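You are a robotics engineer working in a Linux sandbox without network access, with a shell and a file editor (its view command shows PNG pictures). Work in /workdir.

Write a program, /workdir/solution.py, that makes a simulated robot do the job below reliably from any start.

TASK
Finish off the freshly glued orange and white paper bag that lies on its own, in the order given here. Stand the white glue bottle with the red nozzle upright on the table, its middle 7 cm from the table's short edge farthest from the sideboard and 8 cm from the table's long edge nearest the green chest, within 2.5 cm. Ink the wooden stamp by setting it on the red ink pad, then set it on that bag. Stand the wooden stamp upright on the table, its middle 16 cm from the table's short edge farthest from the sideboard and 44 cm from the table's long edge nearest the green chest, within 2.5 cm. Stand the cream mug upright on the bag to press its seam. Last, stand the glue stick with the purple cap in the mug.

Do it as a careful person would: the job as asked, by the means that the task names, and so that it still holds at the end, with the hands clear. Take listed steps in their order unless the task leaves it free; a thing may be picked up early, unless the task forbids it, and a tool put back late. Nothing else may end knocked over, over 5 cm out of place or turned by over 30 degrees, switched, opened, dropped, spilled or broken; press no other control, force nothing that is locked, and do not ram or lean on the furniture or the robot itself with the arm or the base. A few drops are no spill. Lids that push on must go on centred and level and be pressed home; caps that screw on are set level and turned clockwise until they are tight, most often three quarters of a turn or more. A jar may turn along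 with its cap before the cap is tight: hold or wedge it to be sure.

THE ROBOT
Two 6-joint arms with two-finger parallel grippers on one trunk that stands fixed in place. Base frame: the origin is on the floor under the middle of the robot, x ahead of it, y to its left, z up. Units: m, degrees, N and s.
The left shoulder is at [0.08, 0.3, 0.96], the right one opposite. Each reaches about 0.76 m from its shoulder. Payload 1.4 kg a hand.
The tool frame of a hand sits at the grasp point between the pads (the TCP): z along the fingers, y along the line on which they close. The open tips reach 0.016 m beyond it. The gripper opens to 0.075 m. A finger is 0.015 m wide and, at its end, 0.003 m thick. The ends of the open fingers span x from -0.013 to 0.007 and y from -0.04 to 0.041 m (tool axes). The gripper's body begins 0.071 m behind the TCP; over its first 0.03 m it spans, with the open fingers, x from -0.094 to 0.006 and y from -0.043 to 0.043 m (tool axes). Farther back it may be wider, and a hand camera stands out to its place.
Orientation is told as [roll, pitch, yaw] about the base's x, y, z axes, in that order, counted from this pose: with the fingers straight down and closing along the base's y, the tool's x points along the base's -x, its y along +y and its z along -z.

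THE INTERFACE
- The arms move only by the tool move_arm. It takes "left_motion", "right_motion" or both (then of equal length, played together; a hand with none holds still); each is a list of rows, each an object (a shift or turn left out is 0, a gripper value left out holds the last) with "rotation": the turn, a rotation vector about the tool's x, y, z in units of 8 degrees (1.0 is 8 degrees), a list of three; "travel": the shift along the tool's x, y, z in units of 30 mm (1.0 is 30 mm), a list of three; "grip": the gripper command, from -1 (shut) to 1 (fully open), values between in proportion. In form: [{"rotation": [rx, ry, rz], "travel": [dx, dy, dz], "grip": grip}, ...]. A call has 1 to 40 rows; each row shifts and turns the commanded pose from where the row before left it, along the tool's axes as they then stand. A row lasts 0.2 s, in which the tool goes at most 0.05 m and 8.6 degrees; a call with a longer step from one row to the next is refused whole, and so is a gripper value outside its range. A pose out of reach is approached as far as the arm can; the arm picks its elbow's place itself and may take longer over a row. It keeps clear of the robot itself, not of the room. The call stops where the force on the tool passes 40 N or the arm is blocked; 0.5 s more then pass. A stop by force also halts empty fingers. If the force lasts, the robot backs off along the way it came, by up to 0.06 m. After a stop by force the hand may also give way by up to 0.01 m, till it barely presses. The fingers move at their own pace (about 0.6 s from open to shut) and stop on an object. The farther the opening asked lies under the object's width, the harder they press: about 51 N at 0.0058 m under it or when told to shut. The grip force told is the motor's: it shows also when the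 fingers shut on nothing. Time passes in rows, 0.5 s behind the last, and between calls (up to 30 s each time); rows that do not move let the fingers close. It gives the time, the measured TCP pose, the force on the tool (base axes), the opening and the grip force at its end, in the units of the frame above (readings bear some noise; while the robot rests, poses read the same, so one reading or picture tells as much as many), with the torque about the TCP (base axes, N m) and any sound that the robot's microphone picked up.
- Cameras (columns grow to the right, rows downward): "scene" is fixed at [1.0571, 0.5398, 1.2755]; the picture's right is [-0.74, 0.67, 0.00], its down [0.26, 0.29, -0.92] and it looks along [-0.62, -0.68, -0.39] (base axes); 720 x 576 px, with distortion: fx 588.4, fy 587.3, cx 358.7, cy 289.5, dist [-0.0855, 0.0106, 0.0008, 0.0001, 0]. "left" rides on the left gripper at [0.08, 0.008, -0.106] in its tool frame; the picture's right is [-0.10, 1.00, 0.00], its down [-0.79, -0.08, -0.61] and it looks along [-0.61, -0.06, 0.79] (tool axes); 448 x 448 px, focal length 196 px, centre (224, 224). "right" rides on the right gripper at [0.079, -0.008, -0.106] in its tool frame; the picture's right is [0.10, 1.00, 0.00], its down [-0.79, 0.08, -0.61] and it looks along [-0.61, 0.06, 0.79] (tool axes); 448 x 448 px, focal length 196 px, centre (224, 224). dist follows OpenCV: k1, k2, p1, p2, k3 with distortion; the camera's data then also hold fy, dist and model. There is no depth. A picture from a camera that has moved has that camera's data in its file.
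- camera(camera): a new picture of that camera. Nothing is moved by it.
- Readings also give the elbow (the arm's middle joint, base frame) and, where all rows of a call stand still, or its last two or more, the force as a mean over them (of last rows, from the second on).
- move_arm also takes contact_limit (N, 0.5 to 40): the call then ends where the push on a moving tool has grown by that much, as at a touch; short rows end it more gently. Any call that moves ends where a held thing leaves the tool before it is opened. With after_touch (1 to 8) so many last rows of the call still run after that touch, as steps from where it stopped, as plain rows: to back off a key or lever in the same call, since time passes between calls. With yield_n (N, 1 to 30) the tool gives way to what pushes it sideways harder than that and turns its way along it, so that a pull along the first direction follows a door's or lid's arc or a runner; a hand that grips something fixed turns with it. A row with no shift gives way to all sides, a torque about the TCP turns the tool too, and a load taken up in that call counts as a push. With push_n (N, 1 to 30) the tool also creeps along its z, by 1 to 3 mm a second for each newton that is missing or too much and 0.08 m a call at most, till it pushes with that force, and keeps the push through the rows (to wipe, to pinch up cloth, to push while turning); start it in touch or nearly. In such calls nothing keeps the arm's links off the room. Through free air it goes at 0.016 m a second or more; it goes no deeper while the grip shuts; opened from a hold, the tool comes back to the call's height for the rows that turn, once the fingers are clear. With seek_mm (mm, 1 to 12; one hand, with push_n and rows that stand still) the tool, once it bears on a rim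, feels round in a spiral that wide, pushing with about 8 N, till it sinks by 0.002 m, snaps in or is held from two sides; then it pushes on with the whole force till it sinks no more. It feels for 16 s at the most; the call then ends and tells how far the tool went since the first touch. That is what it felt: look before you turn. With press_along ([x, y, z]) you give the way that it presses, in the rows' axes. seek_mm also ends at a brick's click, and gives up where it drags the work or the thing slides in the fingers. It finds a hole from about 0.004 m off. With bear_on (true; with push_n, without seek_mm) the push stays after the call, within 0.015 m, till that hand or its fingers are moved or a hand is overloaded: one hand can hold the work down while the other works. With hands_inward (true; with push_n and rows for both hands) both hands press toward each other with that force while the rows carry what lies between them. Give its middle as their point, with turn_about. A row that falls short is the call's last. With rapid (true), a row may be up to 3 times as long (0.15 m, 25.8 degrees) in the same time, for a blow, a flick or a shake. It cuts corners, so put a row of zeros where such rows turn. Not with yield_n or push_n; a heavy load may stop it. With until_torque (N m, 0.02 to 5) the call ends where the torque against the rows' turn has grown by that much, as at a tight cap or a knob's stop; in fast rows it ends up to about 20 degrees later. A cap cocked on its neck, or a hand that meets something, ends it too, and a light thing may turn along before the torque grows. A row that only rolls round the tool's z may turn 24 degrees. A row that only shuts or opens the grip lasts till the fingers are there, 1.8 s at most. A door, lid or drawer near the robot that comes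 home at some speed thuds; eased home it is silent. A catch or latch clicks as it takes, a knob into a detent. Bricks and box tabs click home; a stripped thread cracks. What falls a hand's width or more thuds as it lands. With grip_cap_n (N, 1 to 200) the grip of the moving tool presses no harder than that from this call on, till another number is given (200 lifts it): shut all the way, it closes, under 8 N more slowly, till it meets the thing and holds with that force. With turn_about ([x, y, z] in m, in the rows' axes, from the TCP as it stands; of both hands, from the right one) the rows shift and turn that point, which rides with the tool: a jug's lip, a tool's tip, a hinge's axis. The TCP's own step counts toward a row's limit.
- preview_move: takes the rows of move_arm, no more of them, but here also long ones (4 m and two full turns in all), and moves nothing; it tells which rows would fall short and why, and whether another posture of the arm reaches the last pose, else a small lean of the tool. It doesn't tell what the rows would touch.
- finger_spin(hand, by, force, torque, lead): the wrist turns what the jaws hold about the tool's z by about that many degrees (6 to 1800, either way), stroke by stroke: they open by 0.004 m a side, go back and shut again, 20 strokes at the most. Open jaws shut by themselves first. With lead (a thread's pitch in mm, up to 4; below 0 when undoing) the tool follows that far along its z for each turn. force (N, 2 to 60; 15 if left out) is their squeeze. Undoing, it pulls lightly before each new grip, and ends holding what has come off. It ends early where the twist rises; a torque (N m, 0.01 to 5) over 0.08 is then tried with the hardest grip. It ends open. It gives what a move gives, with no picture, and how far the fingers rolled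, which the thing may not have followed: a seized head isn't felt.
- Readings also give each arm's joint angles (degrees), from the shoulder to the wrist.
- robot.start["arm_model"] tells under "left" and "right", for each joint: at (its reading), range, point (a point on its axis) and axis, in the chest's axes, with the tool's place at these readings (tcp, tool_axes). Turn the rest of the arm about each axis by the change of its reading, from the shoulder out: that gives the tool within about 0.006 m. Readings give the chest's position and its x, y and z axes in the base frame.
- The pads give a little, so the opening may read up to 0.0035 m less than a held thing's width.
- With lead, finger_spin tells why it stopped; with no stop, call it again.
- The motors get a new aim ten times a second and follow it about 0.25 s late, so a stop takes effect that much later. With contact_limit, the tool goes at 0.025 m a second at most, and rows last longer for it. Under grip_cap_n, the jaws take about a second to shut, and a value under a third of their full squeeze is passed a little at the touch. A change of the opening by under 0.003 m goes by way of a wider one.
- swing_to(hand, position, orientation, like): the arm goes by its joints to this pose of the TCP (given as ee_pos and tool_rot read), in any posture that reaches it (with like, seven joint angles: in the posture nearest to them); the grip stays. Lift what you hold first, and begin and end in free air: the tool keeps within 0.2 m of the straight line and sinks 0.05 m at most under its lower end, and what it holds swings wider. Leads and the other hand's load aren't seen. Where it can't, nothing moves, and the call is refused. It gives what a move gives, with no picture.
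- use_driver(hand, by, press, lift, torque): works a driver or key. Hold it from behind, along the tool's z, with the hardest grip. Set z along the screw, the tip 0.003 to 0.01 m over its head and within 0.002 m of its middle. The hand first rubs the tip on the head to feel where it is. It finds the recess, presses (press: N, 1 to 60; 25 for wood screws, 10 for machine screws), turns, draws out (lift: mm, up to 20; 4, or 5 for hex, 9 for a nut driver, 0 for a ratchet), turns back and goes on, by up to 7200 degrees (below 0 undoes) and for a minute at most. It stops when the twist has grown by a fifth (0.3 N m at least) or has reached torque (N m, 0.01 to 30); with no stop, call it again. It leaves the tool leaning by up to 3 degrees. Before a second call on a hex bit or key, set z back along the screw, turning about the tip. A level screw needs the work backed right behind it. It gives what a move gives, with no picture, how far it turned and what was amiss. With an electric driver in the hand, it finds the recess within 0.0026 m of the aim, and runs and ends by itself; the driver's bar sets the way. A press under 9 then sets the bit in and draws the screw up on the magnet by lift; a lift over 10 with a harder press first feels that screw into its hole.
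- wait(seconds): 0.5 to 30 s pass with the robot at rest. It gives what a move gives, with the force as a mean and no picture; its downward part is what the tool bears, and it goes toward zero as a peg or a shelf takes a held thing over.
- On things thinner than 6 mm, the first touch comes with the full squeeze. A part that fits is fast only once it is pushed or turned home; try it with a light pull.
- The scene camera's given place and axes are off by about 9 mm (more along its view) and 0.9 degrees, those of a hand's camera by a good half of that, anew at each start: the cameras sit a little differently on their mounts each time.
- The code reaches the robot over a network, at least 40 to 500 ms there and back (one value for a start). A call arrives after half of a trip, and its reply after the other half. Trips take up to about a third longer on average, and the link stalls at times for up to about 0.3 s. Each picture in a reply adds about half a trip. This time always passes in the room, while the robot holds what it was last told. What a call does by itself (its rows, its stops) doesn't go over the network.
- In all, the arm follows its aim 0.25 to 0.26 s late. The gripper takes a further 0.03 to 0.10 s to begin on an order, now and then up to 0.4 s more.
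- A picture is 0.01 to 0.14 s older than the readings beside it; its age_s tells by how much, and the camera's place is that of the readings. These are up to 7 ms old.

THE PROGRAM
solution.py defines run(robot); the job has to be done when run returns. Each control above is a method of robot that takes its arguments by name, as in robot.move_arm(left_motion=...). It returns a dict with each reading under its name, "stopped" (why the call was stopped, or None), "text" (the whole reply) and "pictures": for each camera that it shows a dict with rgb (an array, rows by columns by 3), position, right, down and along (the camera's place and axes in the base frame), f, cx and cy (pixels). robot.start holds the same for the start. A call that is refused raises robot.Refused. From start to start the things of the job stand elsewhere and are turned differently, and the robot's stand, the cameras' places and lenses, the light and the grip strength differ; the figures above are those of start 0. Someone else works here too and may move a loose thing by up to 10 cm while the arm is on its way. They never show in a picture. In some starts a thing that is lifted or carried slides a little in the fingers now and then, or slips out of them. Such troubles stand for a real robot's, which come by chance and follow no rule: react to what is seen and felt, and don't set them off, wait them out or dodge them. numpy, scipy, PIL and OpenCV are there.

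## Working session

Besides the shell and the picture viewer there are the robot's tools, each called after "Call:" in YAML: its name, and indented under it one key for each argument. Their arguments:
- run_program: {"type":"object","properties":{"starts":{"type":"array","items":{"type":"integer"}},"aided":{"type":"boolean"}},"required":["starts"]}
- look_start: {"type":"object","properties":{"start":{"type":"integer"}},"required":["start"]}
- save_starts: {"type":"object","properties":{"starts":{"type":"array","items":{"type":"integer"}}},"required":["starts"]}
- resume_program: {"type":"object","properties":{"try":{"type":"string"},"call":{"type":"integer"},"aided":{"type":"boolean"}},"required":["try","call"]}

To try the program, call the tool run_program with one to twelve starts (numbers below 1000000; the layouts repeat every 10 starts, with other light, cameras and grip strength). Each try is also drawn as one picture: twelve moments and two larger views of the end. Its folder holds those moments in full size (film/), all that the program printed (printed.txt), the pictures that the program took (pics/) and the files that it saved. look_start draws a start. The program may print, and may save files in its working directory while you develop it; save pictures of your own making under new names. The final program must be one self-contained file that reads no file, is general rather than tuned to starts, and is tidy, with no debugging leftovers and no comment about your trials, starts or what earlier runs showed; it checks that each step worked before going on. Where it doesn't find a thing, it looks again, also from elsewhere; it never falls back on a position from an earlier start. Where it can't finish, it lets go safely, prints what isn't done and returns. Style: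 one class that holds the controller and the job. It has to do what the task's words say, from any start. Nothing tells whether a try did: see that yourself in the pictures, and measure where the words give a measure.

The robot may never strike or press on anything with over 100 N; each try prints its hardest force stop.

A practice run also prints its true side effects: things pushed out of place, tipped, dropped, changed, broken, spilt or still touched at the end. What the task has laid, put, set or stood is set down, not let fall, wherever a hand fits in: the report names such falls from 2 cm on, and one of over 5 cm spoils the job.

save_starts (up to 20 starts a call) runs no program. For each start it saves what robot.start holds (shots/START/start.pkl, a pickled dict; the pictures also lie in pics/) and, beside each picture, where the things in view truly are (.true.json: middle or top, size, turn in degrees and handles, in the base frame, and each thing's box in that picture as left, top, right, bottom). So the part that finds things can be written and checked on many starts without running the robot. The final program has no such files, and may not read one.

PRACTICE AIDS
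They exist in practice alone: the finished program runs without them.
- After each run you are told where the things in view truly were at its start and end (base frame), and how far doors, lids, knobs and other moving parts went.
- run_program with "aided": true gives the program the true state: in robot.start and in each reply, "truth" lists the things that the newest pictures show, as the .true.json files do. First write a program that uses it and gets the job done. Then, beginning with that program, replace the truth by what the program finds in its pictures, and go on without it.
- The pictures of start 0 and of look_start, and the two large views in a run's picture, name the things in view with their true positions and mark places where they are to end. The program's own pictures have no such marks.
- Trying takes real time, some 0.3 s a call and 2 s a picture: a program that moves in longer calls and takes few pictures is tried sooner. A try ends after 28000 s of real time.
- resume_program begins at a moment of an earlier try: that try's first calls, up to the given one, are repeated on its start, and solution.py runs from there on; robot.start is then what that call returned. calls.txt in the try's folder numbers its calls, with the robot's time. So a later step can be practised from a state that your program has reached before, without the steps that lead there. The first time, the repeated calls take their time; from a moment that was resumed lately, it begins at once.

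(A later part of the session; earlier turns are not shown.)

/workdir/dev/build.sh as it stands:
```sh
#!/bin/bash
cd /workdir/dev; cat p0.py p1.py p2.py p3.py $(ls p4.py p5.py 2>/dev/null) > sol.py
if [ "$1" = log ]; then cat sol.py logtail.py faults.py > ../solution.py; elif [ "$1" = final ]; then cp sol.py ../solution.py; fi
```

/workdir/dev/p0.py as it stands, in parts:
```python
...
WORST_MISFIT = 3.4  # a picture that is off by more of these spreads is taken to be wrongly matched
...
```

```bash
cd /workdir; export OMP_NUM_THREADS=1 OPENBLAS_NUM_THREADS=1
dev/build.sh; (timeout 560 python dev/w13.py 0 2 > /tmp/w13a.txt 2>&1 &); timeout 560 python dev/w13.py 1 2 > /tmp/w13b.txt 2>&1; sleep 10; sort /tmp/w13a.txt /tmp/w13b.txt | sed 's/np.float64//; s/array//' | cut -c1-160
```

```text
005_start0     0.64/0.13/  9  0.83/0.25/  7  0.89/0.43/  8  0.85/0.35/ 10  0.99/0.61/  7  0.98/0.59/  6  (([ 284.9, -317.5]), (0.0)) 15
005_start1     0.83/0.00/  7  0.90/0.22/  7  0.87/0.62/  9  0.91/0.33/  9  0.95/0.69/  9  0.99/0.62/  6  (([463.3, -55.8]), (44.7)) 13
005_start11    0.83/0.00/  9  0.89/0.15/  9  0.85/0.32/ 12  0.85/0.28/ 12  0.96/0.55/ 12  0.97/0.45/  9  (([466.2, -59.7]), (45.4)) 13
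005_start16    0.76/0.00/  3  0.90/0.19/  4  0.90/0.65/  5  0.91/0.27/  3  0.98/0.52/  5  0.98/0.59/  4  (([ 234.5, -309.6]), (0.0)) 14
005_start2     0.76/0.00/ 10  0.86/0.20/  9  0.85/0.29/ 10  0.88/0.26/ 10  0.98/0.52/  9  0.99/0.65/ 10  (([ 228.8, -259.8]), (0.0)) 15
005_start3     0.83/0.27/  9  0.66/0.22/  6  0.88/0.49/ 10  0.77/0.20/  7  0.96/0.63/ 10  0.98/0.58/ 10  (([ 251. , -361.1]), (0.0)) 14
005_start4     0.79/0.16/ 11  0.88/0.30/  8  0.89/0.35/ 15  0.87/0.29/ 15  0.98/0.55/ 14  0.99/0.72/  8  (([ 284.8, -367.1]), (-1.0)) 15
005_start5     0.70/0.13/  8  0.90/0.15/  8  0.91/0.49/ 12  0.83/0.20/ 10  0.96/0.48/ 11  0.99/0.62/ 11  (([ 250.3, -265.2]), (0.0)) 13
005_start8     0.75/0.52/  6  0.85/0.21/  3  0.92/0.46/ 11  0.89/0.38/  8  0.98/0.41/  9  0.99/0.56/  7  (([ 190.9, -317.7]), (2.0)) 14
005_start9     0.69/0.13/  5  0.85/0.29/  5  0.87/0.41/  4  0.88/0.32/  7  0.98/0.38/  4  0.98/0.59/  4  (([ 234.2, -311.1]), (0.0)) 14
006_start7     0.78/0.00/  5  0.89/0.18/  3  0.90/0.70/  8  0.92/0.30/  9  0.97/0.32/  6  0.98/0.61/  3  (([ 236.9, -304. ]), (0.0)) 14
007_start100   0.80/0.00/  9  0.89/0.33/  8  0.87/0.43/  8  0.92/0.26/  9  0.98/0.40/  7  0.98/0.68/  6  (([ 284.5, -317.9]), (0.0)) 15
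007_start102   0.75/0.00/ 12  0.87/0.28/ 12  0.88/0.53/ 12  0.89/0.25/ 12  0.98/0.58/ 11  0.99/0.51/ 12  (([ 226.2, -261.7]), (0.0)) 15
007_start104   0.80/0.00/ 11  0.88/0.21/  9  0.88/0.54/ 15  0.40/0.42/ 22! 0.97/0.68/ 14  0.99/0.35/  8  (([ 285.7, -367.9]), (-0.9)) 22
007_start108   0.84/0.00/  4  0.87/0.20/  4  0.93/0.41/ 10  0.87/0.15/  8  0.98/0.51/  8  0.99/0.52/  7  (([ 186.5, -311.5]), (0.9)) 14
008_start101   0.86/0.00/  5  0.89/0.27/  5  0.83/0.34/  6  0.89/0.23/  7  0.95/0.00/  6  0.98/0.41/  5  (([461.9, -54. ]), (45.0)) 12
008_start103   0.85/0.23/  8  0.90/0.29/  8  0.89/0.35/  9  0.74/0.22/  7  0.97/0.00/  9  0.99/0.58/  9  (([ 248.7, -361.9]), (0.0)) 12
008_start105   0.70/0.00/  9  0.88/0.20/  8  0.91/0.64/ 13  0.92/0.26/ 10  0.96/0.59/ 12  0.99/0.58/ 11  (([ 248.2, -265.7]), (0.0)) 12
008_start106   0.73/0.00/  3  0.88/0.18/  3  0.85/0.62/  4  0.87/0.18/  2  0.97/0.32/  3  0.99/0.67/  3  (([ 236.3, -311.7]), (0.0)) 14
008_start109   0.71/0.00/  4  0.83/0.29/  4  0.88/0.46/  4  0.89/0.29/  7  0.98/0.77/  3  0.99/0.70/  4  (([ 234.7, -312. ]), (0.0)) 15
008_start110   0.72/0.12/  8  0.86/0.39/  7  0.89/0.48/  8  0.39/0.39/ 65! 0.98/0.36/  7  0.99/0.62/  6  (([ 284.2, -315.2]), (0.0)) 23
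008_start114   0.75/0.17/ 12  0.86/0.37/ 10  0.89/0.46/ 17  0.80/0.31/ 20  0.98/0.66/ 16  0.99/0.84/  9  (([ 283. , -368.8]), (-1.3)) 15
008_start118   0.76/0.52/  5  0.85/0.19/  4  0.92/0.70/  8  0.90/0.37/  5  0.98/0.31/  7  0.98/0.57/  6  (([ 188.2, -316.7]), (1.3)) 14
009_start102   0.75/0.00/ 12  0.86/0.29/ 12  0.88/0.52/ 13  0.89/0.23/ 12  0.98/0.32/ 12  0.99/0.51/ 12  (([ 228. , -261.9]), (0.0)) 15
009_start107   0.78/0.00/  2  0.90/0.00/  2  0.89/0.55/  5  0.83/0.22/  4  0.98/0.33/  4  0.98/0.65/  2  (([ 236.3, -307.7]), (0.0)) 14
009_start112   0.82/0.00/ 10  0.85/0.27/ 10  0.91/0.47/ 10  0.83/0.15/ 10  0.98/0.48/  9  0.99/0.68/ 10  (([ 228.6, -263.8]), (0.0)) 14
009_start117   0.78/0.00/  3  0.88/0.20/  2  0.90/0.62/  6  0.80/0.31/  7  0.98/0.29/  5  0.96/0.77/  3  (([ 234.8, -309.6]), (0.0)) 13
009_start120   0.73/0.00/  9  0.82/0.31/  7  0.89/0.49/  8  0.78/0.33/  9  0.99/0.71/  7  0.99/0.70/  6  (([ 282. , -315.7]), (0.0)) 15
009_start124   0.78/0.16/ 10  0.88/0.20/  7  0.90/0.70/ 14  0.39/0.45/  7! 0.98/0.65/ 12  0.98/0.57/  7  (([ 283.6, -366.1]), (-1.2)) 22
009_start128   0.82/0.33/  5  0.78/0.27/  4  0.92/0.50/  9  0.88/0.36/  5  0.97/0.38/  8  0.99/0.56/  7  (([ 188.4, -313.8]), (1.2)) 14
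009_start131   0.84/0.00/  6  0.89/0.35/  6  0.85/0.36/  7  0.73/0.39/  8  0.96/0.57/  8  0.99/0.18/  6  (([464.8, -53.6]), (45.1)) 13
010_start1000  0.80/0.00/  6  0.89/0.17/  5  0.86/0.47/  5  0.95/0.13/  5  0.98/0.42/  4  0.97/0.64/  5  (([ 284. , -313.8]), (0.0)) 14
010_start1013  0.84/0.00/  8  0.86/0.32/  7  0.92/0.37/ 11  0.70/0.39/  7  0.98/0.52/ 11  0.99/0.62/  9  (([ 248.3, -363.5]), (0.0)) 17
010_start1028  0.83/0.21/  5  0.83/0.31/  4  0.90/0.66/  9  0.89/0.34/  5  0.95/0.21/  7  0.99/0.70/  7  (([ 186.9, -314.7]), (1.1)) 19
010_start1031  0.84/0.00/  8  0.87/0.26/  8  0.90/0.51/ 11  0.93/0.34/ 11  0.96/0.72/ 10  1.00/0.22/  7  (([462.7, -56.5]), (44.9)) 14
010_start2005  0.71/0.00/  9  0.83/0.22/  8  0.92/0.60/ 14  0.93/0.32/ 11  0.98/0.75/ 13  0.99/0.62/ 11  (([ 248.2, -265.7]), (0.0)) 15
010_start2106  0.75/0.00/  3  0.88/0.27/  4  0.90/0.41/  4  0.93/0.20/  2  0.98/0.57/  4  0.99/0.61/  4  (([ 234.1, -309.4]), (0.0)) 14
010_start2209  0.71/0.00/  6  0.86/0.34/  6  0.89/0.54/  6  0.88/0.20/  6  0.97/0.66/  5  0.99/0.58/  5  (([ 234.4, -311.7]), (0.0)) 14
010_start2302  0.81/0.00/ 13  0.86/0.23/ 13  0.89/0.43/ 13  0.92/0.24/ 13  0.98/0.39/ 12  0.98/0.67/ 12  (([ 228.1, -263.5]), (0.0)) 12
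011_start200   0.71/0.00/  7  0.86/0.41/  6  0.88/0.64/  7  0.84/0.00/  8  0.98/0.31/  6  0.98/0.64/  5  (([ 284. , -315.3]), (0.0)) 14
011_start201   0.84/0.00/  8  0.89/0.27/  8  0.84/0.30/ 11  0.80/0.40/ 11  0.96/0.71/ 11  0.99/0.41/  9  (([464.9, -56.5]), (45.0)) 12
011_start202   0.77/0.00/ 13  0.86/0.30/ 12  0.86/0.49/ 13  0.88/0.26/ 14  0.98/0.63/ 12  0.98/0.67/ 12  (([ 228.5, -261.8]), (0.0)) 12
011_start203   0.83/0.00/  9  0.91/0.28/  9  0.90/0.39/ 12  0.77/0.24/ 10  0.98/0.40/ 11  0.99/0.58/ 10  (([ 250.1, -363.1]), (-0.1)) 12
011_start205   0.66/0.00/  9  0.84/0.28/  7  0.92/0.55/ 14  0.91/0.18/ 11  0.96/0.55/ 13  1.00/0.61/ 11  (([ 248.1, -265.6]), (0.0)) 12
011_start206   0.77/0.00/  3  0.88/0.10/  4  0.91/0.40/  4  0.91/0.18/  2  0.98/0.43/  4  0.98/0.61/  4  (([ 234.3, -309.3]), (0.0)) 11
011_start207   0.80/0.00/  4  0.87/0.28/  3  0.89/0.59/  8  0.81/0.34/  9  0.97/0.55/  6  0.98/0.63/  4  (([ 234.6, -305.8]), (0.0)) 12
011_start208   0.85/0.42/  5  0.86/0.14/  3  0.92/0.49/  9  0.89/0.37/  6  0.98/0.38/  8  0.98/0.53/  6  (([ 190.3, -316.6]), (1.7)) 9
011_start209   0.74/0.00/  6  0.92/0.25/  5  0.88/0.43/  5  0.91/0.18/  6  0.98/0.65/  5  0.99/0.61/  5  (([ 234. , -309.4]), (0.0)) 10
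011_start210   0.70/0.00/  7  0.86/0.30/  6  0.88/0.40/  6  0.83/0.34/  7  0.99/0.52/  5  0.99/0.62/  5  (([ 284.6, -315.5]), (0.0)) 9
011_start214   0.77/0.16/ 12  0.86/0.35/ 10  0.84/0.52/ 16  0.83/0.33/ 19  0.98/0.52/ 16  1.00/0.82/  8  (([ 283.3, -368.1]), (-1.3)) 9
```

```bash
cd /workdir; ls dev; cat /tmp/bash_jobs.1000/77f10e2e7bde/stdout | tail -20; cat /tmp/bash_jobs.1000/14659ed0de15/stdout | tail -20; ps aux | grep python | head
```

```text
a.png
a1.png
a2.png
b.png
b1.png
b2.png
build.sh
bundle.py
c.png
ds.py
e1.py
e2.py
e3.py
e4.py
e5.py
e6.py
ed.py
elev.py
explore_tail.py
fake.py
faults.py
gold
kin.py
lag.py
lib.py
logtail.py
mont.py
off.py
old1
old2
old3
old4
old5
p0.py
p1.py
p2.py
p3.py
p4.py
p5.py
reg.py
rep.py
sol.py
t1.py
t10.py
t11.py
t12.py
t13.py
t14.py
t15.py
t15r.py
t16.py
t17.py
t18.py
t19.py
t2.py
t20.py
t21.py
t22.py
t23.py
t24.py
t24r.py
t25.py
t26.py
t27.py
t28.py
t29.py
t3.py
t30.py
t4.py
t5.py
t6.py
t7.py
t8.py
u1.py
u10.py
u11.py
u12.py
u2.py
u3.py
u4.py
u5.py
u6.py
u7.py
u8.py
u9.py
v1.py
v2.py
v3.py
v4.py
v5.py
v6.py
w1.py
w10.py
w11.py
w12.py
w13.py
w14.py
w2.py
w3.py
w4.py
w5.py
w6.py
w7.py
w8.py
w9.py
done
--
1316-        return tools[cost.argmin()], cost.min()
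1317-
1318:    # ------------------------------------------------------------------ moving
--
1436-        return self.arms[HANDS[1 - HANDS.index(arm.hand)]]
1437-
1438:    # ------------------------------------------------------------------ looking
--
1580-        self.feel_load(arm, afresh=quality < thing.sure)
1581-
1582:    # ------------------------------------------------------------------ picking and placing
--
1714-        return delivered
1715-
1716:    # ------------------------------------------------------------------ the job
/tmp/w5a.txt:49
/tmp/w5b.txt:49
/tmp/w5a.txt:BAD 011_start200   .......... .......... >X.XXXX.... ....X..... 10 3.6 32 269
/tmp/w5b.txt:BAD 011_start205   XXuXXXXXXX X.u....... 9 4.5 32 281
agent     9087  0.0  0.0   4320  2648 ?        S    01:55   0:00 grep python
```

```bash
cd /workdir; cat dev/build.sh; cat dev/t8.py; cat dev/fake.py | head -80; cat dev/logtail.py; ls /tmp/*.pkl 2>/dev/null; df -h /workdir | tail -1; free -m
```

```text
#!/bin/bash
cd /workdir/dev; cat p0.py p1.py p2.py p3.py $(ls p4.py p5.py 2>/dev/null) > sol.py
if [ "$1" = log ]; then cat sol.py logtail.py faults.py > ../solution.py; elif [ "$1" = final ]; then cp sol.py ../solution.py; fi
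# whole job on a kinematic stand-in with perception stubbed out
from off import *
from fake import Fake
s=int(sys.argv[1]); B,V=pickle.load(open(f'/tmp/found{s}.pkl','rb')); new=B.build_things()
for n in new: new[n].pose=B.things[n].pose; new[n].missing=False
B.things=new; B.failed_grasps=[]
st={**getlog(f'005_start{s}')[0],**B.reading}; F=Fake(st); F.wait=lambda seconds:dict(F.r); B.robot=F
for h,a in B.arms.items(): a.command=B.read_pose(h)
mv=F.move_arm; calls=[0]; W=[.04]; pu=B.pick_up
def pick_up(p): W[0]=p.hold.width; return pu(p)
B.pick_up=pick_up
def move(**kw):
    r=mv(**kw); calls[0]+=1
    for h in HANDS:
        if r[h+'_grip_width']<1e-4: F.r[h+'_grip_width']=r[h+'_grip_width']=W[0]
    return r
F.move_arm=move
B.survey=lambda:None; B.take_view=lambda n:None; B.track=lambda t,v:True; B.check_load=lambda a,v:None
at=B.attempt
def attempt(step):
    r=at(step); print(r,flush=True); return r
B.attempt=attempt
sd=B.set_down
def set_down(arm,placing):
    t=arm.load; r=sd(arm,placing); t.pose=placing.pose.copy(); return r
B.set_down=set_down
pn=B.plan_next
def plan_next(t,aim):
    t0=time.time(); p=pn(t,aim)
    if p: print('    ',p.thing.name,p.arm.hand,'c%.1f'%p.cost,'lean%.0f'%np.degrees(np.arccos(-p.tool[2,2])),'way%.0f'%np.degrees(np.arccos(p.shift[2]/STANDOFF)),'h',p.hold.height,'aside'*bool(p.aside),'t%.0f'%(time.time()-t0),end=' ')
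    return p
B.plan_next=plan_next
def spy(name):
    f=getattr(B,name)
    def g(*a,**k):
        r=f(*a,**k)
        if not r and len(sys.argv)>2:
            x=''
            if name=='still_fits':
                p=a[0]; path=B.line(B.tool(p.arm),p.thing.pose@p.grasp); x=(B.clearance(p.arm,path,p.hold.opening,B.obstacles(p.thing.name),p.thing,p.thing.pose)*1000,B.solve(p.arm,path)[1]*100)
            if name=='move_to': x=B.difference(a[1],B.tool(a[0]))*1000
            print('   ',name,r,x)
        return r
    setattr(B,name,g)
for n in 'still_fits move_to travel line_up carry set_down pick_up holds'.split(): spy(n)
import sol; sol.MOST_TRIES=4
B.run(); print('min slack',min(x[2] for x in F.trace))
from off import *
class Fake:
    """kinematic stand-in: tool follows the command exactly"""
    Refused=Exception
    def __init__(s,start):
        s.start=start; s.r=dict(start); s.B=BagFinisher(Record(start=start)); s.P={h:s.B.read_pose(h) for h in HANDS}; s.n=0; s.trace=[]
    def move_arm(s,**kw):
        for h in HANDS:
            rows=kw.get(h+'_motion',[]); assert len(rows)<=40
            for row in rows:
                t=np.array(row.get('travel',[0,0,0]))*.03; r=np.radians(row.get('rotation',[0,0,0]))*8
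                assert np.linalg.norm(t)<=.05 and np.linalg.norm(r)<=np.radians(8.6),(t,r)
                s.P[h]=s.P[h]@s.B.pose(t,r); s.n+=1; s.trace.append((h,s.P[h],s.B.solve(s.B.arms[h],s.P[h])[1]))
                if 'grip' in row: s.r[h+'_grip_width']=.0375*(row['grip']+1)
            s.r[h+'_ee_pos']=s.P[h][:3,3]; s.r[h+'_tool_rot']=Rotation.from_matrix(s.P[h][:3,:3]*[-1,1,-1]).as_euler('xyz',degrees=True)
        s.r['stopped']=None
        return dict(s.r)
    def camera(s,camera):
        if camera in HANDS: print(camera,s.n,(s.r[camera+'_ee_pos']*100),s.r[camera+'_tool_rot'])
        return {'pictures':{camera:s.start['pictures'][camera]}}
if __name__=='__main__':
    for st in (0,2):
        F=Fake(load(st)); t=time.time(); run(F); print(time.time()-t,min(x[2] for x in F.trace),min(x[1][2,3] for x in F.trace)*100)


# ---- development logging (not part of the final program)
import pickle as _pickle, traceback as _traceback, time as _time
_run = run
class _Logged:
    def __init__(s, robot):
        s._r = robot; s.Refused = robot.Refused; s.log = []; s.notes = []
        s.start = {k: v for k, v in robot.start.items() if k != 'truth'}
        s._keep('start', {}, robot.start)
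    def _keep(s, name, kw, r):
        d = {k: v for k, v in r.items() if k not in ('pictures', 'text')}
        d['pictures'] = {c: dict(p) for c, p in (r.get('pictures') or {}).items()}
        d['call'] = name; d['args'] = kw; d['text'] = ' | '.join(l for l in r.get('text', '').split('\n') if l[:5] not in ('left_', 'right', 'chest', 'truth', 'left ') and l[:2] != 't:')[:300]
        s.log.append(d)
    def __getattr__(s, name):
        def f(**kw):
            r = getattr(s._r, name)(**kw); s._keep(name, kw, r)
            return {k: v for k, v in r.items() if k != 'truth'}
        return f
def run(robot):
    R = _Logged(robot); t0 = _time.time()
    try:
        _run(R)
    except Exception:
        print(_traceback.format_exc()[-1200:])
    _pickle.dump(R.log, open('log.pkl', 'wb'))
    print('calls', len(R.log), 'real', round(_time.time() - t0))
def _wrap(name):
    f = getattr(BagFinisher, name)
    def g(self, *a, **k):
        t0 = _time.time(); n0 = len(self.robot.log); r = f(self, *a, **k)
        info = {'n0': n0, 'n': len(self.robot.log), 'name': name, 'time': _time.time() - t0,
                'poses': {n: None if t.pose is None else t.pose.copy() for n, t in self.things.items()},
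                'missing': [n for n, t in self.things.items() if t.missing],
                'tools': {h: self.tool(x) for h, x in self.arms.items()}, 'table': self.table,
                'grasps': {h: x.grasp if x.load else None for h, x in self.arms.items()},
                'thing': next((x.name for x in a if hasattr(x, 'surface')), None) or next((x.load.name for x in self.arms.values() if x.load), None)}
        if name == 'plan_next': info['r'] = r and dict(thing=r.thing.name, hand=r.arm.hand, cost=r.cost, grasp=r.grasp, shift=r.shift, place=r.placing.pose, aside=r.aside is not None)
        elif name == 'take_view': info['r'] = dict(cam=a[0], pose=r.pose.copy(), origin=r.origin.copy(), matched=any(v is r for v in self.matched), free=np.packbits(r.free > 0))
        elif name == 'carry': info['r'] = r and r.pose
        elif name == 'move_to': info['r'] = (r, self.difference(a[1], self.tool(a[0])))
        elif name == 'attempt': info['r'] = (a[0].text, r); info['thing'] = a[0].thing.name; _pickle.dump(self.robot.log, open('log.pkl', 'wb'))
        elif name == 'revise': info['r'] = [s.done for s in a[0]]
        elif name in ('line_up', 'still_fits'): info['r'] = bool(r)
        else: info['r'] = r
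        if name != 'fit' or a[0].name != 'fingers': self.robot.log[0].setdefault('notes', []).append(info)
        return r
    setattr(BagFinisher, name, g)
for _n in ('recognise survey plan_next take_view fit search track review check_load pick_up carry set_down move_to attempt find travel revise line_up still_fits put_aside inspect approach').split():
    _wrap(_n)
/tmp/t13.pkl
/tmp/t15_0.pkl
/tmp/t15_1.pkl
/tmp/t24_0.pkl
/tmp/t24_1.pkl
/tmp/u6.pkl
/tmp/v1.pkl
/tmp/v6.pkl
/dev/vda        252G  7.7G   74G  10% /
               total        used        free      shared  buff/cache   available
Mem:            3984         339        3228          13         643        3645
Swap:              0           0           0
```

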